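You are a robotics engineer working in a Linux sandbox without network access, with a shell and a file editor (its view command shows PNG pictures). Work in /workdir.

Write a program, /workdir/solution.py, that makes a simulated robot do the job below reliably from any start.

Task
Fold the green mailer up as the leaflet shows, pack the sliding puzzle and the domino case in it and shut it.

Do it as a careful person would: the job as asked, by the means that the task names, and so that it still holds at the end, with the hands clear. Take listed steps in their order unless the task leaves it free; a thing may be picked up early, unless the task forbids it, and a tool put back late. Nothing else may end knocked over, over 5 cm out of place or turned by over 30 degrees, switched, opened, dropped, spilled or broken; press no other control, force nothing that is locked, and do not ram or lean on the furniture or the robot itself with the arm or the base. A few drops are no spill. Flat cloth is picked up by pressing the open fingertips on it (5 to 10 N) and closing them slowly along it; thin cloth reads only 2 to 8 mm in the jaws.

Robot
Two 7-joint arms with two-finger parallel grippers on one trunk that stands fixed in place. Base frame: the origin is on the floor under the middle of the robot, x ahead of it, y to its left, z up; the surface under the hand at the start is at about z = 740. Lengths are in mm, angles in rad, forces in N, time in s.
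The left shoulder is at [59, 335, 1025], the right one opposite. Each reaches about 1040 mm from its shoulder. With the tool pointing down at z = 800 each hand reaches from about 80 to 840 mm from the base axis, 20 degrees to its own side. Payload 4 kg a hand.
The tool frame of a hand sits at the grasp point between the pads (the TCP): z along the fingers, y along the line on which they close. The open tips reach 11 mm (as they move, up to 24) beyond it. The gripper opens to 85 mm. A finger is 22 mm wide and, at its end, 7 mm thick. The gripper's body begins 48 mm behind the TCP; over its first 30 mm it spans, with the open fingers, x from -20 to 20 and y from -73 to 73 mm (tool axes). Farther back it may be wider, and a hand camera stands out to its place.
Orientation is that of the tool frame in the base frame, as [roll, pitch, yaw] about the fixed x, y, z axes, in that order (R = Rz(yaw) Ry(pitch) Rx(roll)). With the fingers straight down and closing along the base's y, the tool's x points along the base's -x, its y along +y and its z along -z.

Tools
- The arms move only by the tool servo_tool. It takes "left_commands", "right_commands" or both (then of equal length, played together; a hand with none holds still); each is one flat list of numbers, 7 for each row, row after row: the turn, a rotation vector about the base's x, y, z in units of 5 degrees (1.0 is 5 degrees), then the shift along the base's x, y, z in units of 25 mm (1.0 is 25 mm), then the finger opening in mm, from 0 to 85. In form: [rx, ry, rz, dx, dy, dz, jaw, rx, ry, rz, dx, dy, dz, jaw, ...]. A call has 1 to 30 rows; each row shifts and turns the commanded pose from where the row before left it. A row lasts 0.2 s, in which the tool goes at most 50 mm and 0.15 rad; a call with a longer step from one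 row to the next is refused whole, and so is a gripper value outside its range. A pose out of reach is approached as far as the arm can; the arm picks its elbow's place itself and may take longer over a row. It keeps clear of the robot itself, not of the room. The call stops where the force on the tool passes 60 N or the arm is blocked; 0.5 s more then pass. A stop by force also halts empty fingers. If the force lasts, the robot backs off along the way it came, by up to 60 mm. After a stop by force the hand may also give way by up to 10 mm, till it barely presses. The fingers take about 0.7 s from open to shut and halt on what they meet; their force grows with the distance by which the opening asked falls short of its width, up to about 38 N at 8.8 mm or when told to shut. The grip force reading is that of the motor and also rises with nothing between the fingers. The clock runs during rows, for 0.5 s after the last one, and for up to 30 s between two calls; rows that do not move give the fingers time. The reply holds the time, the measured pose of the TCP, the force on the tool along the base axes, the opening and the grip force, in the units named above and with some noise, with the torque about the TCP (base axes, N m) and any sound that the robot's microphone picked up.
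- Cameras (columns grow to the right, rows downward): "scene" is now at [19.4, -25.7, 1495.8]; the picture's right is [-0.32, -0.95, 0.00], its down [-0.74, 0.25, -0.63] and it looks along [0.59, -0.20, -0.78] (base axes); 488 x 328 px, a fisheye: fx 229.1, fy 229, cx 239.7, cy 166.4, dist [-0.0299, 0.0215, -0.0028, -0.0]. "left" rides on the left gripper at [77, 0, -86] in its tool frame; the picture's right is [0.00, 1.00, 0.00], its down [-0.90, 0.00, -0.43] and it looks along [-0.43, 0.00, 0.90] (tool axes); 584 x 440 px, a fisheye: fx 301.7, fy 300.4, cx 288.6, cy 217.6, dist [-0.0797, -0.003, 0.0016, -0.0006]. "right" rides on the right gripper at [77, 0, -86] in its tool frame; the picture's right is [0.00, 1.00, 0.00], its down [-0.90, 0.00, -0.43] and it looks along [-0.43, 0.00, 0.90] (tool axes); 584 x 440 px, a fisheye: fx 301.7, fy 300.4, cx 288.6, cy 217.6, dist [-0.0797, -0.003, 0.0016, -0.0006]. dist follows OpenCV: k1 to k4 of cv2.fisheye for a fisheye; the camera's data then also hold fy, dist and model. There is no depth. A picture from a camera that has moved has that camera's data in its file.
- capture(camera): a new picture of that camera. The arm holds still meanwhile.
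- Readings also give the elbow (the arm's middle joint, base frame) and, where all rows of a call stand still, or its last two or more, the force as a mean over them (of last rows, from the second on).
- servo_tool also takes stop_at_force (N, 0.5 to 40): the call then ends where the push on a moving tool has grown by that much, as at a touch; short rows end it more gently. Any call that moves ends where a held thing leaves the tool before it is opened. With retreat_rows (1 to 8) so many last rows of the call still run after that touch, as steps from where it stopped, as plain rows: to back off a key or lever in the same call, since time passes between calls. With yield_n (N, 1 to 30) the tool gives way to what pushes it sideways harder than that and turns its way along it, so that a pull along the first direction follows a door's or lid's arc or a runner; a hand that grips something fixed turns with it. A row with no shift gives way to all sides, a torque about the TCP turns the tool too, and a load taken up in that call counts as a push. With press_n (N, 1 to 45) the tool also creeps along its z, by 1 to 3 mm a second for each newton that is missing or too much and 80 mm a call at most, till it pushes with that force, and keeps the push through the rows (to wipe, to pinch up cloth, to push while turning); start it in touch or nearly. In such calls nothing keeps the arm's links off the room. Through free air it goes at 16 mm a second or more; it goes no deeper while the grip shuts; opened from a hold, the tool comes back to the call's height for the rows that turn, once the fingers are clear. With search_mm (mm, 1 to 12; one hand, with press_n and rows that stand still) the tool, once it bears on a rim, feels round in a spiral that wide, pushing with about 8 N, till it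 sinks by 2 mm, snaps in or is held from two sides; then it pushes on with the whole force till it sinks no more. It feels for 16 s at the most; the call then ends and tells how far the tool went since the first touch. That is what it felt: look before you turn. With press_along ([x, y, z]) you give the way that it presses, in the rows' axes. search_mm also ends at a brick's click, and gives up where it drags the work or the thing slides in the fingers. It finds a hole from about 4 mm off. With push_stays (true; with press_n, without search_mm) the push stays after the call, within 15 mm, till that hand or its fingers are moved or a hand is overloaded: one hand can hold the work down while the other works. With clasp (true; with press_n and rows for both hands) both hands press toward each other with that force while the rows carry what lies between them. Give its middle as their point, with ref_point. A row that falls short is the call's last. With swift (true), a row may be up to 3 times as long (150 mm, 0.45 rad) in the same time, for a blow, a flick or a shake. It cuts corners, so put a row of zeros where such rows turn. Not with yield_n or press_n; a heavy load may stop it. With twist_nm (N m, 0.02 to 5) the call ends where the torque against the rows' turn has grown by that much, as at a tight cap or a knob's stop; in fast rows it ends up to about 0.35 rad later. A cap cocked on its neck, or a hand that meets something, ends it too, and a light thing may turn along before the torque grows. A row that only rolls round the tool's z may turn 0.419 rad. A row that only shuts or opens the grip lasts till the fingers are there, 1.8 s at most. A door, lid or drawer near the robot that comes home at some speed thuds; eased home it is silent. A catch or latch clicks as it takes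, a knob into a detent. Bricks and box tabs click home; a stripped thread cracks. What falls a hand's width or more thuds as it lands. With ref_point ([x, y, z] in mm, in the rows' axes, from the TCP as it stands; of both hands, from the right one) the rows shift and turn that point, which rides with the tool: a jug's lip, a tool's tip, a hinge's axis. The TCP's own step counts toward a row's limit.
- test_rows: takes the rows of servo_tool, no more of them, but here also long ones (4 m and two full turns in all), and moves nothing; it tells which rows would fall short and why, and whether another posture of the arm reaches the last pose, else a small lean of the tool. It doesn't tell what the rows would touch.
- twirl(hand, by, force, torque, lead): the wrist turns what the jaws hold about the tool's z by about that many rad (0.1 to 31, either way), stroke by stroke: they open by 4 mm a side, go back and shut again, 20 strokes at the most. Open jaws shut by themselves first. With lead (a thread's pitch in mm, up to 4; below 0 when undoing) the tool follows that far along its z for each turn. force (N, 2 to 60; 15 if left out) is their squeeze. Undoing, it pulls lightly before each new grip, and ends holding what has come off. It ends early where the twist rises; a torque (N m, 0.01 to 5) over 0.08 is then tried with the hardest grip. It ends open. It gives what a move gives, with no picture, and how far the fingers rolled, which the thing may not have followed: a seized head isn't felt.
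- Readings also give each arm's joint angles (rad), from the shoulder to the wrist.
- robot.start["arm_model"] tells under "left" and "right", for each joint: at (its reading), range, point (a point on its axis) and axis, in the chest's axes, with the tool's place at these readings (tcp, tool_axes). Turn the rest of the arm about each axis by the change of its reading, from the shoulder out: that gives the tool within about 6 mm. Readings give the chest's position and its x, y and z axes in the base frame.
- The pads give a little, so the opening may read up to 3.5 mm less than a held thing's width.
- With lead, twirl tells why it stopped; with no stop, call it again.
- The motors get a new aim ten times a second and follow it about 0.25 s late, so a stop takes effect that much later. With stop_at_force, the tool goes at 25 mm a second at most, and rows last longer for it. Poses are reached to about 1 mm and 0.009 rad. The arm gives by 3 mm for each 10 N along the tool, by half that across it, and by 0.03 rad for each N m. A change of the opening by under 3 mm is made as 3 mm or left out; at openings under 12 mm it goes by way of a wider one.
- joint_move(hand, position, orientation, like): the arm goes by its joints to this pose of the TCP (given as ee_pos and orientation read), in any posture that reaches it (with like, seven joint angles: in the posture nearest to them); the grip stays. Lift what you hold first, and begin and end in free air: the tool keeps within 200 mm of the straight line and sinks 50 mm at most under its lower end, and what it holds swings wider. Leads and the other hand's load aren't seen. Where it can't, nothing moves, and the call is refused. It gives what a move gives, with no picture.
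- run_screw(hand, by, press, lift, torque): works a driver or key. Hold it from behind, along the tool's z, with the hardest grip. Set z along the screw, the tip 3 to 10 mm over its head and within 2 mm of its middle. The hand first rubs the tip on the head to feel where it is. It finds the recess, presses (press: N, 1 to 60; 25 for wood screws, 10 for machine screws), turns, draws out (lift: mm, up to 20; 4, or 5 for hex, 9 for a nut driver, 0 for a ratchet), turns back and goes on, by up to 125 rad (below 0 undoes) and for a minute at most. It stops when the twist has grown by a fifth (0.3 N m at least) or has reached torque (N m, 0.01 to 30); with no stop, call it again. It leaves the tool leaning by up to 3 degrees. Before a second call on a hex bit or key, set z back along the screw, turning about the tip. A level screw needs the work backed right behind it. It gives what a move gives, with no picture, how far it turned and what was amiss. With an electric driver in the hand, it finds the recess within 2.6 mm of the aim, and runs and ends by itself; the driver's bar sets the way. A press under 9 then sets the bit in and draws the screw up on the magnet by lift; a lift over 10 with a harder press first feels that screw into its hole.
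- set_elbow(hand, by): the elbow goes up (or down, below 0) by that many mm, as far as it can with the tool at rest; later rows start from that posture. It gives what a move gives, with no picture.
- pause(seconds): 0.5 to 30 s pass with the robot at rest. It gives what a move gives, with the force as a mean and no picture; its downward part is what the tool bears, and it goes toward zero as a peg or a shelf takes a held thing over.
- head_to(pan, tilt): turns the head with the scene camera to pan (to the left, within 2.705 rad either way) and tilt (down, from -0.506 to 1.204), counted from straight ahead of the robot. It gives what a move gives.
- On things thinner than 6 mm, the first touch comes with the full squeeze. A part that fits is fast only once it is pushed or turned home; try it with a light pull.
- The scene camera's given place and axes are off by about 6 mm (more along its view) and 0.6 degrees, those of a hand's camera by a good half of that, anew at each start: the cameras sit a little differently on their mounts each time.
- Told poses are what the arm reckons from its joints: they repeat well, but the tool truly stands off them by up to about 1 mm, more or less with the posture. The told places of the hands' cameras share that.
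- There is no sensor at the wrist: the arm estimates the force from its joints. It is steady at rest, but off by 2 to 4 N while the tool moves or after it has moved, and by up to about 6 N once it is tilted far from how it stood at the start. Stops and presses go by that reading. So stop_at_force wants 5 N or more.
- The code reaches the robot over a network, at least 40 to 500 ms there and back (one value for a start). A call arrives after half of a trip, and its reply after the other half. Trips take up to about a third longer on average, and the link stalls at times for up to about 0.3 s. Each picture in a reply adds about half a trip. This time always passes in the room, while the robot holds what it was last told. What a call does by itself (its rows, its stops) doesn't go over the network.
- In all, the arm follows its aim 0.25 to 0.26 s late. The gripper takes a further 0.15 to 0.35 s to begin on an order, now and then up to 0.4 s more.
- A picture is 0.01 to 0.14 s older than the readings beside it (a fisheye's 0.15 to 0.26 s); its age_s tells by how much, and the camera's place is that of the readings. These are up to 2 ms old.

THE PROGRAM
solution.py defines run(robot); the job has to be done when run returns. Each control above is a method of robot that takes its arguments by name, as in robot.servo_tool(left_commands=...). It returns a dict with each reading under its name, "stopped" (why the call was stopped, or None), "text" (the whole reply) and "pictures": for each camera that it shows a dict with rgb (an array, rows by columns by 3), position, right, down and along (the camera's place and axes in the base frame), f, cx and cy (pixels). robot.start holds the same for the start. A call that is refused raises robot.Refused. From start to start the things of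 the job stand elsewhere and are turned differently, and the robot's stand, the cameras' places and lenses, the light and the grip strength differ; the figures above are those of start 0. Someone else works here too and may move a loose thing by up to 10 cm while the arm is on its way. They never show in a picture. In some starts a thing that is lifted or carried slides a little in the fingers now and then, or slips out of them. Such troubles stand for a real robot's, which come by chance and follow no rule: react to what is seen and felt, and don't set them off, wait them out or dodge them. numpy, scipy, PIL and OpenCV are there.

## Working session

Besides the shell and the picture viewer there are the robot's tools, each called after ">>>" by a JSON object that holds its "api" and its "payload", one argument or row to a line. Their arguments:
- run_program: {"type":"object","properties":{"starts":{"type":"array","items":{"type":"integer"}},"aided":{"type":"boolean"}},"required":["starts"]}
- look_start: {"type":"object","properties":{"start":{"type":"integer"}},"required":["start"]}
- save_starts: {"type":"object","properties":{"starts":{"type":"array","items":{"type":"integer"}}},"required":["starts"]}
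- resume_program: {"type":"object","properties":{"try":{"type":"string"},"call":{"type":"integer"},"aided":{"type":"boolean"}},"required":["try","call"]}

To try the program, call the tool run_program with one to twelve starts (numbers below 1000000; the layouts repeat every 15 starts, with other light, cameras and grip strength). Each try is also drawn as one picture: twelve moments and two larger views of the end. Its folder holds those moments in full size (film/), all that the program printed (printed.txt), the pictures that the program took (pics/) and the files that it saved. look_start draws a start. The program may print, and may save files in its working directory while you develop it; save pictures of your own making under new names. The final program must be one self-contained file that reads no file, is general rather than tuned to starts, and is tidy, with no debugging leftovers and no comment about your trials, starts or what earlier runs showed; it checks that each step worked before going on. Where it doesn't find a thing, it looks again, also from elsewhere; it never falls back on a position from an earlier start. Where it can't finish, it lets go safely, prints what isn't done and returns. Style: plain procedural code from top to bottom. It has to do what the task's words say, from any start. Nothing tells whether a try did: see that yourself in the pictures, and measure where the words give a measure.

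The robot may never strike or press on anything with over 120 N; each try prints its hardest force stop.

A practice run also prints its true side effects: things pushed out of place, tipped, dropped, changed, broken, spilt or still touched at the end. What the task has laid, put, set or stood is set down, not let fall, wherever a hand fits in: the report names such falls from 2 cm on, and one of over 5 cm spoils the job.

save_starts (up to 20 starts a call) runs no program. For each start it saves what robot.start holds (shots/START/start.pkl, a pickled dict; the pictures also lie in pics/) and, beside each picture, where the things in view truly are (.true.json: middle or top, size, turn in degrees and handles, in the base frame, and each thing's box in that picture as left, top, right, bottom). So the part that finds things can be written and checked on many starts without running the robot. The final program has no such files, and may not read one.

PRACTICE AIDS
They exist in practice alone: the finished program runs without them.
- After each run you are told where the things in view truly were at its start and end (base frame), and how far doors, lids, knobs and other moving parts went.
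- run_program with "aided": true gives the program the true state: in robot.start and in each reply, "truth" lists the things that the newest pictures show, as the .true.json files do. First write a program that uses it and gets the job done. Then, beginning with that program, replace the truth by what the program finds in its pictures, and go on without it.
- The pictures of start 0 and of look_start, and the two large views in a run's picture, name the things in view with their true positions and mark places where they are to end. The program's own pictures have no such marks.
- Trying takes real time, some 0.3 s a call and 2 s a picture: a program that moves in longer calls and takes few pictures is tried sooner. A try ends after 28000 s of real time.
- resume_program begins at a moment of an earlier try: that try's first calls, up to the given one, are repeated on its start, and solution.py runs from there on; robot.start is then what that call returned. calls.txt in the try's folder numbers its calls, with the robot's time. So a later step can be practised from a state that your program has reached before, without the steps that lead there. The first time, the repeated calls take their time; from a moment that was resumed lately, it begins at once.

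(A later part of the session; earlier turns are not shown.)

>>> {"api": "run_program", "payload": {
  "starts": [20,29,42,21,22,23,25,26],
  "aided": true
}}

```text
start 20: the program ran to its end; ended at 1038 s after 443 calls; force stops 0; side effects: none; picture: runs/052_start20/film.png
truly, at the start (base frame, mm): green mailer middle [559.0, 70.0, 741.0], turned -116.0 degrees; sliding puzzle middle [611.0, -271.0, 754.0], turned 89.0 degrees; green mailer inside top [563.0, 68.0, 743.0], turned -116.0 degrees; domino case middle [506.0, -263.0, 754.0], turned 82.0 degrees; order board middle [556.0, -267.0, 742.0], turned 85.0 degrees; green mailer front wall middle [482.0, 107.0, 741.0], turned to 0.0 degrees (shut 90.0, open 0.0); green mailer left front ear middle [531.0, 205.0, 741.0], turned to -0.0 degrees (shut 90.0, open 0.0); green mailer left outer wall middle [612.0, 177.0, 741.0], turned to -0.0 degrees (shut 90.0, open 0.0); green mailer left wall top middle [627.0, 209.0, 741.0], turned to 0.0 degrees (shut 90.0, open 0.0); green mailer right inner wall middle [476.0, -100.0, 741.0], turned to 0.0 degrees (shut 90.0, open 0.0); green mailer back wall middle [637.0, 32.0, 741.0], turned to -0.0 degrees (shut 90.0, open 0.0); green mailer right front ear middle [436.0, 9.0, 741.0], turned to -0.0 degrees (shut 90.0, open 0.0); green mailer left back ear middle [683.0, 130.0, 741.0], turned to 0.0 degrees (shut 90.0, open 0.0); green mailer left inner wall middle [642.0, 240.0, 741.0], turned to 0.0 degrees (shut 90.0, open 0.0); green mailer right outer wall middle [507.0, -38.0, 741.0], turned to -0.0 degrees (shut 90.0, open 0.0); green mailer right wall top middle [491.0, -70.0, 741.0], turned to 0.0 degrees (shut 90.0, open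 0.0)
truly, at the end (base frame, mm): green mailer left wall top middle [575.0, 245.0, 804.0], turned to 93.7 degrees (shut 90.0, open 0.0); green mailer lid middle [575.0, 160.0, 802.0], turned to 91.2 degrees (shut 90.0, open 0.0); green mailer back wall middle [629.0, 160.0, 773.0], turned to 91.1 degrees (shut 90.0, open 0.0); green mailer left inner wall middle [575.0, 241.0, 773.0], turned to 85.7 degrees (shut 90.0, open 0.0); green mailer left outer wall middle [575.0, 248.0, 773.0], turned to 89.6 degrees (shut 90.0, open 0.0); green mailer right wall top middle [575.0, 75.0, 804.0], turned to 91.8 degrees (shut 90.0, open 0.0); green mailer tuck flap middle [523.0, 160.0, 772.0], turned to 88.3 degrees (shut 90.0, open 0.0); green mailer right lid wing middle [576.0, 84.0, 779.0], turned to 94.2 degrees (shut 90.0, open 0.0); green mailer front wall middle [520.0, 160.0, 773.0], turned to 89.2 degrees (shut 90.0, open 0.0); green mailer right inner wall middle [575.0, 78.0, 773.0], turned to 87.6 degrees (shut 90.0, open 0.0); green mailer right outer wall middle [575.0, 71.0, 773.0], turned to 89.6 degrees (shut 90.0, open 0.0); order board middle [555.0, -267.0, 742.0], turned 85.0 degrees; mailer leaflet middle [969.0, 140.0, 873.0], turned -81.0 degrees
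truly, parts that move: green mailer front wall turns from 90 (shut) to 0 (open) degrees: 0 at the start, 0 to 144.1 on the way, 89.2 at the end; green mailer left front ear turns from 90 (shut) to 0 (open) degrees: -0 at the start, -21.4 to 163.4 on the way, 89.5 at the end; green mailer left outer wall turns from 90 (shut) to 0 (open) degrees: -0 at the start, -0 to 90.4 on the way, 89.6 at the end; green mailer left wall top turns from 90 (shut) to 0 (open) degrees: 0 at the start, -0.4 to 99.1 on the way, 93.7 at the end; green mailer right inner wall turns from 90 (shut) to 0 (open) degrees: 0 at the start, 0 to 109.2 on the way, 87.6 at the end; green mailer back wall turns from 90 (shut) to 0 (open) degrees: -0 at the start, -0 to 146.6 on the way, 91.1 at the end; green mailer right front ear turns from 90 (shut) to 0 (open) degrees: -0 at the start, -21.4 to 163.8 on the way, 89.5 at the end; green mailer left back ear turns from 90 (shut) to 0 (open) degrees: 0 at the start, -27.9 to 158.6 on the way, 89.5 at the end
Trouble: the left hand was stopped: out of reach
Trouble: the left hand was stopped: out of reach
Trouble: the left hand was stopped: out of reach
Not done clear the hands

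start 29: the program ran to its end; ended at 1075 s after 449 calls; force stops 0; side effects: none; picture: runs/052_start29/film.png
truly, at the start (base frame, mm): green mailer middle [592.0, 217.0, 741.0], turned -112.0 degrees; sliding puzzle middle [663.0, -59.0, 754.0], turned 158.0 degrees; green mailer inside top [596.0, 216.0, 743.0], turned -112.0 degrees; domino case middle [617.0, -153.0, 754.0], turned 151.0 degrees; green mailer front wall middle [512.0, 249.0, 741.0], turned to 0.0 degrees (shut 90.0, open 0.0); green mailer right front ear middle [473.0, 148.0, 741.0], turned to -0.0 degrees (shut 90.0, open 0.0); green mailer left front ear middle [554.0, 350.0, 741.0], turned to -0.0 degrees (shut 90.0, open 0.0); order board middle [639.0, -108.0, 742.0], turned 154.0 degrees; green mailer right outer wall middle [547.0, 106.0, 741.0], turned to -0.0 degrees (shut 90.0, open 0.0); green mailer left outer wall middle [637.0, 328.0, 741.0], turned to -0.0 degrees (shut 90.0, open 0.0); green mailer right wall top middle [534.0, 73.0, 741.0], turned to 0.0 degrees (shut 90.0, open 0.0); green mailer left wall top middle [650.0, 361.0, 741.0], turned to 0.0 degrees (shut 90.0, open 0.0); green mailer back wall middle [672.0, 185.0, 741.0], turned to -0.0 degrees (shut 90.0, open 0.0); green mailer right inner wall middle [521.0, 42.0, 741.0], turned to 0.0 degrees (shut 90.0, open 0.0); green mailer right back ear middle [630.0, 84.0, 741.0], turned to 0.0 degrees (shut 90.0, open 0.0); green mailer left inner wall middle [662.0, 393.0, 741.0], turned to 0.0 degrees (shut 90.0, open 0.0)
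truly, at the end (base frame, mm): green mailer left wall top middle [575.0, 244.0, 804.0], turned to 93.8 degrees (shut 90.0, open 0.0); green mailer lid middle [575.0, 159.0, 803.0], turned to 90.5 degrees (shut 90.0, open 0.0); green mailer back wall middle [629.0, 159.0, 773.0], turned to 91.1 degrees (shut 90.0, open 0.0); green mailer left inner wall middle [575.0, 240.0, 773.0], turned to 85.6 degrees (shut 90.0, open 0.0); green mailer left outer wall middle [575.0, 248.0, 773.0], turned to 89.6 degrees (shut 90.0, open 0.0); green mailer right wall top middle [575.0, 74.0, 804.0], turned to 93.0 degrees (shut 90.0, open 0.0); green mailer right lid wing middle [576.0, 84.0, 780.0], turned to 94.8 degrees (shut 90.0, open 0.0); green mailer tuck flap middle [523.0, 159.0, 773.0], turned to 89.1 degrees (shut 90.0, open 0.0); green mailer front wall middle [520.0, 159.0, 773.0], turned to 89.2 degrees (shut 90.0, open 0.0); green mailer right inner wall middle [575.0, 78.0, 773.0], turned to 86.3 degrees (shut 90.0, open 0.0); green mailer right outer wall middle [575.0, 71.0, 773.0], turned to 89.6 degrees (shut 90.0, open 0.0); order board middle [639.0, -108.0, 742.0], turned 154.0 degrees; mailer leaflet middle [1008.0, 313.0, 873.0], turned -81.0 degrees
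truly, parts that move: green mailer front wall turns from 90 (shut) to 0 (open) degrees: 0 at the start, 0 to 145 on the way, 89.2 at the end; green mailer right front ear turns from 90 (shut) to 0 (open) degrees: -0 at the start, -23.9 to 165.1 on the way, 89.5 at the end; green mailer left front ear turns from 90 (shut) to 0 (open) degrees: -0 at the start, -23.9 to 161.3 on the way, 89.5 at the end; green mailer right outer wall turns from 90 (shut) to 0 (open) degrees: -0 at the start, -0 to 90.5 on the way, 89.6 at the end; green mailer left outer wall turns from 90 (shut) to 0 (open) degrees: -0 at the start, -0 to 90.4 on the way, 89.6 at the end; green mailer right wall top turns from 90 (shut) to 0 (open) degrees: 0 at the start, 0 to 94 on the way, 93 at the end; green mailer left wall top turns from 90 (shut) to 0 (open) degrees: 0 at the start, -0.2 to 99.2 on the way, 93.8 at the end; green mailer back wall turns from 90 (shut) to 0 (open) degrees: -0 at the start, -0 to 146.7 on the way, 91.1 at the end
Trouble: the left hand was stopped: out of reach
Trouble: the left hand was stopped: out of reach
Trouble: the left hand was stopped: out of reach
Not done clear the hands

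start 42: the program ran to its end; ended at 1147 s after 428 calls; force stops 0; side effects: none; picture: runs/052_start42/film.png
truly, at the start (base frame, mm): green mailer middle [545.0, 236.0, 741.0], turned -81.0 degrees; sliding puzzle middle [526.0, -179.0, 754.0], turned 21.0 degrees; green mailer inside top [549.0, 236.0, 743.0], turned -81.0 degrees; domino case middle [495.0, -79.0, 754.0], turned 14.0 degrees; green mailer left outer wall middle [525.0, 354.0, 741.0], turned to -0.0 degrees (shut 90.0, open 0.0); green mailer left wall top middle [519.0, 388.0, 741.0], turned to 0.0 degrees (shut 90.0, open 0.0); order board middle [510.0, -127.0, 742.0], turned 17.0 degrees; green mailer left back ear middle [610.0, 357.0, 741.0], turned to 0.0 degrees (shut 90.0, open 0.0); green mailer left front ear middle [443.0, 329.0, 741.0], turned to -0.0 degrees (shut 90.0, open 0.0); green mailer left inner wall middle [514.0, 422.0, 741.0], turned to 0.0 degrees (shut 90.0, open 0.0); green mailer back wall middle [630.0, 250.0, 741.0], turned to -0.0 degrees (shut 90.0, open 0.0); green mailer front wall middle [460.0, 221.0, 741.0], turned to 0.0 degrees (shut 90.0, open 0.0); green mailer left lid wing middle [697.0, 363.0, 741.0], turned to 0.0 degrees (shut 90.0, open 0.0); green mailer lid middle [713.0, 264.0, 741.0], turned to -0.0 degrees (shut 90.0, open 0.0); green mailer right outer wall middle [564.0, 117.0, 741.0], turned to -0.0 degrees (shut 90.0, open 0.0); green mailer right inner wall middle [576.0, 49.0, 741.0], turned to 0.0 degrees (shut 90.0, open 0.0)
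truly, at the end (base frame, mm): green mailer left wall top middle [574.0, 244.0, 804.0], turned to 93.5 degrees (shut 90.0, open 0.0); green mailer lid middle [575.0, 159.0, 802.0], turned to 91.3 degrees (shut 90.0, open 0.0); green mailer back wall middle [629.0, 159.0, 773.0], turned to 91.1 degrees (shut 90.0, open 0.0); green mailer left inner wall middle [574.0, 240.0, 773.0], turned to 85.9 degrees (shut 90.0, open 0.0); green mailer left outer wall middle [574.0, 247.0, 773.0], turned to 89.6 degrees (shut 90.0, open 0.0); green mailer right wall top middle [576.0, 73.0, 804.0], turned to 92.8 degrees (shut 90.0, open 0.0); green mailer tuck flap middle [523.0, 158.0, 772.0], turned to 88.3 degrees (shut 90.0, open 0.0); green mailer right lid wing middle [577.0, 84.0, 779.0], turned to 95.2 degrees (shut 90.0, open 0.0); green mailer front wall middle [520.0, 158.0, 773.0], turned to 89.3 degrees (shut 90.0, open 0.0); green mailer right inner wall middle [576.0, 77.0, 773.0], turned to 86.6 degrees (shut 90.0, open 0.0); green mailer right outer wall middle [576.0, 70.0, 773.0], turned to 89.6 degrees (shut 90.0, open 0.0); order board middle [510.0, -126.0, 742.0], turned 17.0 degrees; orange t-shirt middle [811.0, -322.0, 776.0], its own corners (two of the hem, then the upper outer ends) [[815.0, -401.0, 745.0], [807.0, -329.0, 745.0], [909.0, -272.0, 745.0], [734.0, -376.0, 745.0]], the middle of its top edge [834.0, -238.0, 749.0], 21% lying open; mailer leaflet middle [1012.0, 333.0, 873.0], turned -108.0 degrees; laundry bin middle [820.0, -325.0, 782.0], turned 0.0 degrees
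truly, parts that move: green mailer left outer wall turns from 90 (shut) to 0 (open) degrees: -0 at the start, -0 to 90.4 on the way, 89.6 at the end; green mailer left wall top turns from 90 (shut) to 0 (open) degrees: 0 at the start, -0.5 to 99.2 on the way, 93.5 at the end; green mailer left back ear turns from 90 (shut) to 0 (open) degrees: 0 at the start, -27.9 to 159.2 on the way, 89.5 at the end; green mailer left front ear turns from 90 (shut) to 0 (open) degrees: -0 at the start, -25.6 to 161.6 on the way, 89.5 at the end; green mailer left inner wall turns from 90 (shut) to 0 (open) degrees: 0 at the start, 0 to 108.8 on the way, 85.9 at the end; green mailer back wall turns from 90 (shut) to 0 (open) degrees: -0 at the start, -0 to 146.9 on the way, 91.1 at the end; green mailer front wall turns from 90 (shut) to 0 (open) degrees: 0 at the start, 0 to 145.6 on the way, 89.3 at the end; green mailer left lid wing turns from 90 (shut) to 0 (open) degrees: 0 at the start, 0 to 164.8 on the way, 95.8 at the end
Trouble: the left hand was stopped: out of reach
Trouble: the left hand was stopped: out of reach
Trouble: the left hand was stopped: out of reach
Not done clear the hands

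start 21: the program ran to its end; ended at 1068 s after 467 calls; force stops 0; side effects: none; picture: runs/052_start21/film.png
truly, at the start (base frame, mm): green mailer middle [618.0, 194.0, 741.0], turned -84.0 degrees; sliding puzzle middle [571.0, -150.0, 754.0], turned -158.0 degrees; green mailer inside top [622.0, 195.0, 743.0], turned -84.0 degrees; domino case middle [604.0, -250.0, 754.0], turned -165.0 degrees; order board middle [589.0, -202.0, 742.0], turned -162.0 degrees; green mailer front wall middle [533.0, 186.0, 741.0], turned to 0.0 degrees (shut 90.0, open 0.0); green mailer left front ear middle [523.0, 294.0, 741.0], turned to -0.0 degrees (shut 90.0, open 0.0); green mailer left outer wall middle [606.0, 314.0, 741.0], turned to -0.0 degrees (shut 90.0, open 0.0); green mailer left wall top middle [603.0, 348.0, 741.0], turned to 0.0 degrees (shut 90.0, open 0.0); green mailer right front ear middle [544.0, 77.0, 741.0], turned to -0.0 degrees (shut 90.0, open 0.0); green mailer left inner wall middle [600.0, 382.0, 741.0], turned to 0.0 degrees (shut 90.0, open 0.0); green mailer right outer wall middle [630.0, 75.0, 741.0], turned to -0.0 degrees (shut 90.0, open 0.0); green mailer left back ear middle [692.0, 311.0, 741.0], turned to 0.0 degrees (shut 90.0, open 0.0); green mailer back wall middle [704.0, 202.0, 741.0], turned to -0.0 degrees (shut 90.0, open 0.0); green mailer right inner wall middle [636.0, 6.0, 741.0], turned to 0.0 degrees (shut 90.0, open 0.0); green mailer right wall top middle [633.0, 40.0, 741.0], turned to 0.0 degrees (shut 90.0, open 0.0)
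truly, at the end (base frame, mm): green mailer left wall top middle [573.0, 243.0, 804.0], turned to 93.8 degrees (shut 90.0, open 0.0); green mailer lid middle [574.0, 158.0, 802.0], turned to 91.3 degrees (shut 90.0, open 0.0); green mailer back wall middle [628.0, 158.0, 773.0], turned to 91.1 degrees (shut 90.0, open 0.0); green mailer left inner wall middle [573.0, 239.0, 773.0], turned to 85.5 degrees (shut 90.0, open 0.0); green mailer left outer wall middle [573.0, 246.0, 773.0], turned to 89.6 degrees (shut 90.0, open 0.0); green mailer right wall top middle [575.0, 72.0, 804.0], turned to 93.2 degrees (shut 90.0, open 0.0); green mailer right lid wing middle [576.0, 83.0, 779.0], turned to 95.2 degrees (shut 90.0, open 0.0); green mailer tuck flap middle [522.0, 157.0, 772.0], turned to 88.3 degrees (shut 90.0, open 0.0); green mailer front wall middle [519.0, 157.0, 773.0], turned to 89.3 degrees (shut 90.0, open 0.0); green mailer right inner wall middle [575.0, 76.0, 773.0], turned to 86.2 degrees (shut 90.0, open 0.0); green mailer right outer wall middle [575.0, 69.0, 773.0], turned to 89.6 degrees (shut 90.0, open 0.0); order board middle [585.0, -203.0, 742.0], turned -161.0 degrees
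truly, parts that move: green mailer front wall turns from 90 (shut) to 0 (open) degrees: 0 at the start, 0 to 142.9 on the way, 89.3 at the end; green mailer left front ear turns from 90 (shut) to 0 (open) degrees: -0 at the start, -18.2 to 163.8 on the way, 89.5 at the end; green mailer left outer wall turns from 90 (shut) to 0 (open) degrees: -0 at the start, -0 to 90.4 on the way, 89.6 at the end; green mailer left wall top turns from 90 (shut) to 0 (open) degrees: 0 at the start, -0.3 to 99.1 on the way, 93.8 at the end; green mailer right front ear turns from 90 (shut) to 0 (open) degrees: -0 at the start, -18.2 to 163.3 on the way, 89.5 at the end; green mailer left inner wall turns from 90 (shut) to 0 (open) degrees: 0 at the start, 0 to 103.4 on the way, 85.5 at the end; green mailer right outer wall turns from 90 (shut) to 0 (open) degrees: -0 at the start, -0 to 90.5 on the way, 89.6 at the end; green mailer left back ear turns from 90 (shut) to 0 (open) degrees: 0 at the start, -27.9 to 160.5 on the way, 89.5 at the end
Trouble: the left hand was stopped: out of reach
Trouble: the left hand was stopped: out of reach
Trouble: the left hand was stopped: out of reach
Not done clear the hands

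start 22: the program ran to its end; ended at 1066 s after 444 calls; force stops 0; side effects: none; picture: runs/052_start22/film.png
truly, at the start (base frame, mm): green mailer middle [541.0, 113.0, 741.0], turned -112.0 degrees; sliding puzzle middle [622.0, -147.0, 754.0], turned 113.0 degrees; green mailer inside top [545.0, 111.0, 743.0], turned -112.0 degrees; domino case middle [523.0, -182.0, 754.0], turned 106.0 degrees; order board middle [570.0, -165.0, 742.0], turned 109.0 degrees; green mailer left front ear middle [503.0, 245.0, 741.0], turned to -0.0 degrees (shut 90.0, open 0.0); green mailer right inner wall middle [471.0, -63.0, 741.0], turned to 0.0 degrees (shut 90.0, open 0.0); green mailer front wall middle [462.0, 144.0, 741.0], turned to 0.0 degrees (shut 90.0, open 0.0); green mailer left outer wall middle [586.0, 224.0, 741.0], turned to -0.0 degrees (shut 90.0, open 0.0); green mailer right wall top middle [484.0, -31.0, 741.0], turned to 0.0 degrees (shut 90.0, open 0.0); green mailer left wall top middle [599.0, 256.0, 741.0], turned to 0.0 degrees (shut 90.0, open 0.0); green mailer right back ear middle [579.0, -20.0, 741.0], turned to 0.0 degrees (shut 90.0, open 0.0); green mailer left inner wall middle [612.0, 288.0, 741.0], turned to 0.0 degrees (shut 90.0, open 0.0); green mailer right outer wall middle [497.0, 1.0, 741.0], turned to -0.0 degrees (shut 90.0, open 0.0); green mailer right lid wing middle [663.0, -44.0, 741.0], turned to 0.0 degrees (shut 90.0, open 0.0); green mailer left back ear middle [660.0, 182.0, 741.0], turned to 0.0 degrees (shut 90.0, open 0.0)
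truly, at the end (base frame, mm): green mailer left wall top middle [575.0, 245.0, 804.0], turned to 94.0 degrees (shut 90.0, open 0.0); green mailer lid middle [575.0, 160.0, 803.0], turned to 91.0 degrees (shut 90.0, open 0.0); green mailer back wall middle [628.0, 160.0, 773.0], turned to 91.1 degrees (shut 90.0, open 0.0); green mailer left inner wall middle [575.0, 241.0, 773.0], turned to 85.3 degrees (shut 90.0, open 0.0); green mailer left outer wall middle [575.0, 249.0, 773.0], turned to 89.6 degrees (shut 90.0, open 0.0); green mailer right wall top middle [574.0, 75.0, 804.0], turned to 93.2 degrees (shut 90.0, open 0.0); green mailer tuck flap middle [523.0, 160.0, 773.0], turned to 88.6 degrees (shut 90.0, open 0.0); green mailer front wall middle [519.0, 160.0, 773.0], turned to 89.3 degrees (shut 90.0, open 0.0); green mailer right lid wing middle [575.0, 85.0, 779.0], turned to 93.8 degrees (shut 90.0, open 0.0); green mailer right inner wall middle [574.0, 79.0, 773.0], turned to 86.1 degrees (shut 90.0, open 0.0); green mailer right outer wall middle [574.0, 72.0, 773.0], turned to 89.6 degrees (shut 90.0, open 0.0); order board middle [568.0, -164.0, 742.0], turned 110.0 degrees; mailer leaflet middle [1009.0, 232.0, 873.0], turned -97.0 degrees; orange t-shirt middle [811.0, -372.0, 776.0], its own corners (two of the hem, then the upper outer ends) [[815.0, -451.0, 745.0], [807.0, -379.0, 745.0], [909.0, -323.0, 745.0], [734.0, -427.0, 745.0]], the middle of its top edge [833.0, -288.0, 749.0], 21% lying open; laundry bin middle [820.0, -375.0, 782.0], turned 0.0 degrees
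truly, parts that move: green mailer left front ear turns from 90 (shut) to 0 (open) degrees: -0 at the start, -20.5 to 163.4 on the way, 89.5 at the end; green mailer right inner wall turns from 90 (shut) to 0 (open) degrees: 0 at the start, 0 to 103 on the way, 86.1 at the end; green mailer front wall turns from 90 (shut) to 0 (open) degrees: 0 at the start, 0 to 143.7 on the way, 89.3 at the end; green mailer left outer wall turns from 90 (shut) to 0 (open) degrees: -0 at the start, -0 to 90.4 on the way, 89.6 at the end; green mailer right wall top turns from 90 (shut) to 0 (open) degrees: 0 at the start, 0 to 94.6 on the way, 93.2 at the end; green mailer left wall top turns from 90 (shut) to 0 (open) degrees: 0 at the start, -0.5 to 99.1 on the way, 94 at the end; green mailer right back ear turns from 90 (shut) to 0 (open) degrees: 0 at the start, -13.2 to 159.7 on the way, 89.5 at the end; green mailer left inner wall turns from 90 (shut) to 0 (open) degrees: 0 at the start, 0 to 103.5 on the way, 85.3 at the end
Trouble: the left hand was stopped: out of reach
Trouble: the left hand was stopped: out of reach
Trouble: the left hand was stopped: out of reach
Not done clear the hands

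start 23: the program ran to its end; ended at 1127 s after 462 calls; force stops 0; side effects: none; picture: runs/052_start23/film.png
truly, at the start (base frame, mm): green mailer middle [595.0, 27.0, 741.0], turned -83.0 degrees; sliding puzzle middle [648.0, -266.0, 754.0], turned 168.0 degrees; green mailer inside top [599.0, 27.0, 743.0], turned -83.0 degrees; domino case middle [620.0, -367.0, 754.0], turned 161.0 degrees; green mailer left front ear middle [498.0, 125.0, 741.0], turned to -0.0 degrees (shut 90.0, open 0.0); green mailer left wall top middle [576.0, 180.0, 741.0], turned to 0.0 degrees (shut 90.0, open 0.0); green mailer left outer wall middle [581.0, 146.0, 741.0], turned to -0.0 degrees (shut 90.0, open 0.0); green mailer left inner wall middle [572.0, 214.0, 741.0], turned to 0.0 degrees (shut 90.0, open 0.0); green mailer front wall middle [510.0, 16.0, 741.0], turned to 0.0 degrees (shut 90.0, open 0.0); green mailer left back ear middle [666.0, 145.0, 741.0], turned to 0.0 degrees (shut 90.0, open 0.0); order board middle [633.0, -319.0, 742.0], turned 164.0 degrees; green mailer right inner wall middle [618.0, -161.0, 741.0], turned to 0.0 degrees (shut 90.0, open 0.0); green mailer right front ear middle [524.0, -92.0, 741.0], turned to -0.0 degrees (shut 90.0, open 0.0); green mailer right wall top middle [614.0, -127.0, 741.0], turned to 0.0 degrees (shut 90.0, open 0.0); green mailer back wall middle [681.0, 37.0, 741.0], turned to -0.0 degrees (shut 90.0, open 0.0); green mailer right outer wall middle [610.0, -92.0, 741.0], turned to -0.0 degrees (shut 90.0, open 0.0)
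truly, at the end (base frame, mm): green mailer left wall top middle [564.0, 251.0, 804.0], turned to 93.7 degrees (shut 90.0, open 0.0); green mailer lid middle [569.0, 166.0, 803.0], turned to 90.8 degrees (shut 90.0, open 0.0); green mailer back wall middle [622.0, 169.0, 773.0], turned to 91.1 degrees (shut 90.0, open 0.0); green mailer left inner wall middle [564.0, 247.0, 773.0], turned to 85.6 degrees (shut 90.0, open 0.0); green mailer left outer wall middle [563.0, 254.0, 773.0], turned to 89.6 degrees (shut 90.0, open 0.0); green mailer right wall top middle [573.0, 81.0, 804.0], turned to 93.3 degrees (shut 90.0, open 0.0); green mailer tuck flap middle [517.0, 163.0, 773.0], turned to 88.8 degrees (shut 90.0, open 0.0); green mailer front wall middle [514.0, 163.0, 773.0], turned to 89.2 degrees (shut 90.0, open 0.0); green mailer right lid wing middle [574.0, 91.0, 780.0], turned to 95.1 degrees (shut 90.0, open 0.0); green mailer right inner wall middle [573.0, 85.0, 773.0], turned to 86.1 degrees (shut 90.0, open 0.0); green mailer right outer wall middle [573.0, 77.0, 773.0], turned to 89.6 degrees (shut 90.0, open 0.0); order board middle [633.0, -318.0, 742.0], turned 164.0 degrees; mailer leaflet middle [1007.0, 164.0, 873.0], turned -71.0 degrees
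truly, parts that move: green mailer left front ear turns from 90 (shut) to 0 (open) degrees: -0 at the start, -21.1 to 162.3 on the way, 89.5 at the end; green mailer left wall top turns from 90 (shut) to 0 (open) degrees: 0 at the start, -0.5 to 99 on the way, 93.7 at the end; green mailer left outer wall turns from 90 (shut) to 0 (open) degrees: -0 at the start, -0 to 90.4 on the way, 89.6 at the end; green mailer left inner wall turns from 90 (shut) to 0 (open) degrees: 0 at the start, 0 to 105.5 on the way, 85.6 at the end; green mailer front wall turns from 90 (shut) to 0 (open) degrees: 0 at the start, 0 to 143.9 on the way, 89.2 at the end; green mailer left back ear turns from 90 (shut) to 0 (open) degrees: 0 at the start, -27.9 to 159.8 on the way, 89.5 at the end; green mailer right inner wall turns from 90 (shut) to 0 (open) degrees: 0 at the start, 0 to 109.6 on the way, 86.1 at the end; green mailer right front ear turns from 90 (shut) to 0 (open) degrees: -0 at the start, -21.1 to 163.6 on the way, 89.5 at the end
Trouble: the right hand met nothing to press on
Trouble: the left hand was stopped: out of reach
Trouble: the left hand was stopped: out of reach
Trouble: the left hand was stopped: out of reach
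Not done clear the hands

start 25: the program ran to its end; ended at 980 s after 437 calls; force stops 0; side effects: none; picture: runs/052_start25/film.png
truly, at the start (base frame, mm): green mailer middle [570.0, 79.0, 741.0], turned -84.0 degrees; sliding puzzle middle [645.0, -267.0, 754.0], turned -89.0 degrees; green mailer inside top [574.0, 79.0, 743.0], turned -84.0 degrees; domino case middle [749.0, -273.0, 754.0], turned -96.0 degrees; green mailer left front ear middle [475.0, 179.0, 741.0], turned to -0.0 degrees (shut 90.0, open 0.0); green mailer left outer wall middle [558.0, 198.0, 741.0], turned to -0.0 degrees (shut 90.0, open 0.0); green mailer left wall top middle [555.0, 233.0, 741.0], turned to 0.0 degrees (shut 90.0, open 0.0); green mailer left inner wall middle [551.0, 267.0, 741.0], turned to 0.0 degrees (shut 90.0, open 0.0); green mailer front wall middle [485.0, 70.0, 741.0], turned to 0.0 degrees (shut 90.0, open 0.0); green mailer left back ear middle [643.0, 195.0, 741.0], turned to 0.0 degrees (shut 90.0, open 0.0); green mailer back wall middle [656.0, 87.0, 741.0], turned to -0.0 degrees (shut 90.0, open 0.0); green mailer left lid wing middle [730.0, 195.0, 741.0], turned to 0.0 degrees (shut 90.0, open 0.0); green mailer right front ear middle [496.0, -38.0, 741.0], turned to -0.0 degrees (shut 90.0, open 0.0); green mailer right inner wall middle [588.0, -110.0, 741.0], turned to 0.0 degrees (shut 90.0, open 0.0); green mailer right outer wall middle [582.0, -41.0, 741.0], turned to -0.0 degrees (shut 90.0, open 0.0); green mailer lid middle [739.0, 95.0, 741.0], turned to -0.0 degrees (shut 90.0, open 0.0)
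truly, at the end (base frame, mm): green mailer left wall top middle [579.0, 244.0, 804.0], turned to 93.7 degrees (shut 90.0, open 0.0); green mailer lid middle [578.0, 159.0, 803.0], turned to 91.0 degrees (shut 90.0, open 0.0); green mailer back wall middle [631.0, 158.0, 773.0], turned to 91.1 degrees (shut 90.0, open 0.0); green mailer left inner wall middle [579.0, 240.0, 773.0], turned to 85.7 degrees (shut 90.0, open 0.0); green mailer left outer wall middle [579.0, 247.0, 773.0], turned to 89.6 degrees (shut 90.0, open 0.0); green mailer right wall top middle [575.0, 74.0, 805.0], turned to 86.5 degrees (shut 90.0, open 0.0); green mailer right lid wing middle [577.0, 84.0, 779.0], turned to 94.1 degrees (shut 90.0, open 0.0); green mailer tuck flap middle [525.0, 160.0, 773.0], turned to 88.5 degrees (shut 90.0, open 0.0); green mailer front wall middle [522.0, 160.0, 773.0], turned to 89.3 degrees (shut 90.0, open 0.0); green mailer right inner wall middle [575.0, 78.0, 774.0], turned to 92.8 degrees (shut 90.0, open 0.0); green mailer right outer wall middle [575.0, 70.0, 773.0], turned to 89.6 degrees (shut 90.0, open 0.0); order board middle [704.0, -273.0, 742.0], turned -90.0 degrees
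truly, parts that move: green mailer left front ear turns from 90 (shut) to 0 (open) degrees: -0 at the start, -20.3 to 164.8 on the way, 89.5 at the end; green mailer left outer wall turns from 90 (shut) to 0 (open) degrees: -0 at the start, -0 to 90.4 on the way, 89.6 at the end; green mailer left wall top turns from 90 (shut) to 0 (open) degrees: 0 at the start, -0.5 to 99.2 on the way, 93.7 at the end; green mailer left inner wall turns from 90 (shut) to 0 (open) degrees: 0 at the start, 0 to 106.9 on the way, 85.7 at the end; green mailer front wall turns from 90 (shut) to 0 (open) degrees: 0 at the start, 0 to 143.7 on the way, 89.3 at the end; green mailer left back ear turns from 90 (shut) to 0 (open) degrees: 0 at the start, -25.4 to 158 on the way, 89.5 at the end; green mailer back wall turns from 90 (shut) to 0 (open) degrees: -0 at the start, -0 to 145.5 on the way, 91.1 at the end; green mailer left lid wing turns from 90 (shut) to 0 (open) degrees: 0 at the start, 0 to 165.6 on the way, 95 at the end
Trouble: the left hand was stopped: out of reach
Trouble: the left hand was stopped: out of reach
Trouble: the left hand was stopped: out of reach
Not done clear the hands

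start 26: the program ran to its end; ended at 1082 s after 451 calls; force stops 0; side effects: none; picture: runs/052_start26/film.png
truly, at the start (base frame, mm): green mailer middle [519.0, 85.0, 741.0], turned -102.0 degrees; sliding puzzle middle [687.0, -239.0, 754.0], turned 12.0 degrees; green mailer inside top [523.0, 84.0, 743.0], turned -102.0 degrees; domino case middle [672.0, -135.0, 754.0], turned 5.0 degrees; green mailer left outer wall middle [543.0, 203.0, 741.0], turned to -0.0 degrees (shut 90.0, open 0.0); green mailer left front ear middle [458.0, 209.0, 741.0], turned to -0.0 degrees (shut 90.0, open 0.0); green mailer left wall top middle [550.0, 237.0, 741.0], turned to 0.0 degrees (shut 90.0, open 0.0); green mailer left inner wall middle [557.0, 270.0, 741.0], turned to 0.0 degrees (shut 90.0, open 0.0); green mailer front wall middle [435.0, 103.0, 741.0], turned to 0.0 degrees (shut 90.0, open 0.0); green mailer left back ear middle [624.0, 175.0, 741.0], turned to 0.0 degrees (shut 90.0, open 0.0); order board middle [679.0, -185.0, 742.0], turned 8.0 degrees; green mailer back wall middle [603.0, 68.0, 741.0], turned to -0.0 degrees (shut 90.0, open 0.0); green mailer right inner wall middle [481.0, -100.0, 741.0], turned to 0.0 degrees (shut 90.0, open 0.0); green mailer left lid wing middle [707.0, 149.0, 741.0], turned to 0.0 degrees (shut 90.0, open 0.0); green mailer right front ear middle [414.0, -4.0, 741.0], turned to -0.0 degrees (shut 90.0, open 0.0); green mailer right outer wall middle [495.0, -32.0, 741.0], turned to -0.0 degrees (shut 90.0, open 0.0)
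truly, at the end (base frame, mm): green mailer left wall top middle [571.0, 245.0, 804.0], turned to 92.8 degrees (shut 90.0, open 0.0); green mailer lid middle [573.0, 160.0, 802.0], turned to 91.3 degrees (shut 90.0, open 0.0); green mailer back wall middle [627.0, 161.0, 773.0], turned to 91.1 degrees (shut 90.0, open 0.0); green mailer left inner wall middle [571.0, 241.0, 773.0], turned to 86.5 degrees (shut 90.0, open 0.0); green mailer left outer wall middle [571.0, 248.0, 773.0], turned to 89.6 degrees (shut 90.0, open 0.0); green mailer right wall top middle [575.0, 75.0, 804.0], turned to 93.3 degrees (shut 90.0, open 0.0); green mailer tuck flap middle [521.0, 159.0, 772.0], turned to 88.3 degrees (shut 90.0, open 0.0); green mailer right lid wing middle [576.0, 85.0, 779.0], turned to 94.4 degrees (shut 90.0, open 0.0); green mailer front wall middle [518.0, 158.0, 773.0], turned to 89.2 degrees (shut 90.0, open 0.0); green mailer right inner wall middle [575.0, 78.0, 773.0], turned to 86.1 degrees (shut 90.0, open 0.0); green mailer right outer wall middle [575.0, 71.0, 773.0], turned to 89.6 degrees (shut 90.0, open 0.0); order board middle [676.0, -185.0, 742.0], turned 8.0 degrees; mailer leaflet middle [1014.0, 69.0, 873.0], turned -74.0 degrees
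truly, parts that move: green mailer left outer wall turns from 90 (shut) to 0 (open) degrees: -0 at the start, -0 to 90.4 on the way, 89.6 at the end; green mailer left front ear turns from 90 (shut) to 0 (open) degrees: -0 at the start, -33.1 to 163.3 on the way, 89.5 at the end; green mailer left wall top turns from 90 (shut) to 0 (open) degrees: 0 at the start, -0.2 to 98.8 on the way, 92.8 at the end; green mailer left inner wall turns from 90 (shut) to 0 (open) degrees: 0 at the start, 0 to 100.7 on the way, 86.5 at the end; green mailer front wall turns from 90 (shut) to 0 (open) degrees: 0 at the start, 0 to 148.1 on the way, 89.2 at the end; green mailer left back ear turns from 90 (shut) to 0 (open) degrees: 0 at the start, -27.9 to 160.6 on the way, 89.5 at the end; green mailer back wall turns from 90 (shut) to 0 (open) degrees: -0 at the start, -0 to 146.8 on the way, 91.1 at the end; green mailer right inner wall turns from 90 (shut) to 0 (open) degrees: 0 at the start, -0.1 to 108.2 on the way, 86.1 at the end
Trouble: the left hand was stopped: out of reach
Trouble: the left hand was stopped: out of reach
Trouble: the left hand was stopped: out of reach
Not done clear the hands
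```

```bash
cd /workdir && ls && wc -l src/*.py extra.py && cat mk2.sh
```

```text
__pycache__
dev.py
dry.py
dsw.py
edge0.py
extra.py
geo.py
kin.py
lg.py
lib0.py
lib1.py
lib2.py
mk.sh
mk2.sh
off.py
ov.py
pics
rp.py
runs
shots
sim.py
solution.py
src
src_050
srch.py
srch2.py
st.py
st_042.py
start0
t1.py
tc.py
terse.py
tf.py
ti.py
ti0.py
tk.py
tl.py
tp.py
tr.py
tv.py
v
vis.py
  110 src/10_model.py
  221 src/20_move.py
  158 src/30_see.py
   59 src/35_items.py
   94 src/40_look.py
  341 src/50_tray.py
  180 src/60_pack.py
  110 src/70_lid.py
   67 src/90_run.py
   32 extra.py
 1372 total
#!/bin/bash
# mk2.sh ["body" [run call]]  : dev build;   mk2.sh final : final build
if [ "$1" = final ]; then cat src/*.py > solution.py; python3 -m py_compile solution.py; exit; fi
cat src/*.py dev.py extra.py > solution.py
R=None
if [ -n "$2" ]; then R=$(python3 -c "
import pickle,glob
d=pickle.load(open(glob.glob('runs/$2*')[0]+'/saved.pkl','rb')); n=$3; print((n,d[n]))"); fi
echo "RESUME=$R" >> solution.py
if [ -n "$1" ]; then printf 'def run(robot):\n    begin(robot)\n    %s\n' "$1" >> solution.py; fi
python3 -m py_compile solution.py
```

```bash
cd /workdir && cat extra.py && cat terse.py && ls runs 2>/dev/null | tail -20
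```

```text
def steps(a,b=99):
    for what,*step in STEPS[a:b]:
        note('=====',what,'t',S.reply['t'])
        if not attempt(*step): note('GAVE UP'); print('Not done',what); break
    call('capture',camera='scene'); report('end')
_let_go=let_go
def let_go(hand):
    import traceback,sys
    e=sys.exc_info()[1]
    if hand=='left':
        note('TROUBLE',e,[f'{f.name}:{f.lineno}' for f in traceback.extract_tb(e.__traceback__)])
        for h in HANDS: note(h,S.reply[h+'_joint angles'],S.aim[h])
    _let_go(hand)
_find_item=find_item
def find_item(shot,name,*a):
    r=_find_item(shot,name,*a); t=D.T.get(name)
    note('item',name,f'{S.best:.2f}',r,(f"err {np.r_[r[:2]-t['centre'][:2],wrap(r[2]-t['yaw'],90)]} z {t['centre'][2]} tilt {t['tilt']}" if r is not None and t and name in D.seen else t and (t['centre'],t['tilt'],name in D.seen))); return r
_feel=feel_down
def feel_down(pose):
    r=_feel(pose); note('feel',round(r,1),force('right'),opening('right')); return r
def ang(tag,*cams):
    seen=set()
    for c in cams or ('scene',): call('capture',camera=c); seen|=set(D.seen)
    m=D.T['green mailer']
    note(tag,' '.join(f"{short(n)}={D.T[n]['now']:.0f}" for n in CREASES if n in seen and abs(D.T[n]['now'])>0.5),'| box',to_box(m['centre']),m['yaw'],m['tilt'],
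         *[f"| {h[0]} {to_box(measured(h)[:3])} F {force(h)@about_z(S.yaw)} op {opening(h)} {S.reply[h+'_finger_force']}" for h in HANDS])
_clear=clear_hands
def clear_views():
    move('left',[at(-60,0,190,360,jaw=85),within_reach('left',at(-40,110,170,360,jaw=85))]); take('left')
    move('left',at(-60,60,130,360,90,30,85)); take('left')
    _clear()
STEPS[-1]=(STEPS[-1][0],clear_views,[],[])
"""nt.py RUN... : terse notes"""
import sys,re,glob
for r in sys.argv[1:]:
  for d in sorted(glob.glob(f'runs/{r}*')):
    print('#####',d); last=None
    for l in open(d+'/notes.txt'):
        l=l.rstrip()
        if 'as much as was asked' in l or re.match(r'\[\d+\] feel (\d|-0)\.',l): continue
        m=re.match(r'\[(\d+)\] (\S+) ([lr]) (True|False) (\S+) \[(.*?)\] (\S+)( err \[(.*?)\] (\S+))?(.*)',l)
        if m:
            bad=[f'{n}={a}/{b}' for n,a,b in re.findall(r'(\w+)=(-?\d+)/(-?\d+)',m.group(11)) if abs(int(a)-int(b))>7]
            e=[float(x) for x in (m.group(9) or '0 0').split()]+[float(m.group(10) or 0)]
            pos=[round(float(x)) for x in m.group(6).split()]
            flag=m.group(4)=='False' or max(map(abs,e[:2]))>3.5 or abs(e[2])>1.3 or bad or 'tilt' in l
            print(f"  {m.group(1)}:{m.group(2).split('>')[0][:9]} {pos[0]},{pos[1]},{float(m.group(7)):.0f}"+(f" <<{m.group(4)} {e} {' '.join(bad)}{' tilt' if 'tilt' in l else ''}>>" if flag else ''),end=''); continue
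        m=re.match(r'\[(\d+)\] item (\w+) \w+ (\S+) \[.*?\] err \[(.*?)\] z (\S+) tilt (\S+)',l)
        if m:
            e=[float(x) for x in m.group(4).split()]
            if max(map(abs,e))>3.5 or float(m.group(3))<0.8 or m.group(6)!='0': print(f'  {m.group(1)}:ITEM {m.group(2)} {m.group(3)} {e} z{m.group(5)} t{m.group(6)}',end='')
            continue
        m=re.match(r'\[(\d+)\] ===== (.*) t (\S+)',l)
        if m: print(f'\n[{m.group(1)} {m.group(2)[-14:]} {float(m.group(3)):.0f}s]',end=''); continue
        if 'click' in l: print('  CLICK'*l.count('click'),end=''); continue
        print('\n   ',l[:260],end='')
    print()
050_start0
050_start1
050_start13
050_start9
051_start0
051_start12
051_start14
051_start2
051_start3
051_start5
051_start6
051_start7
052_start20
052_start21
052_start22
052_start23
052_start25
052_start26
052_start29
052_start42
```

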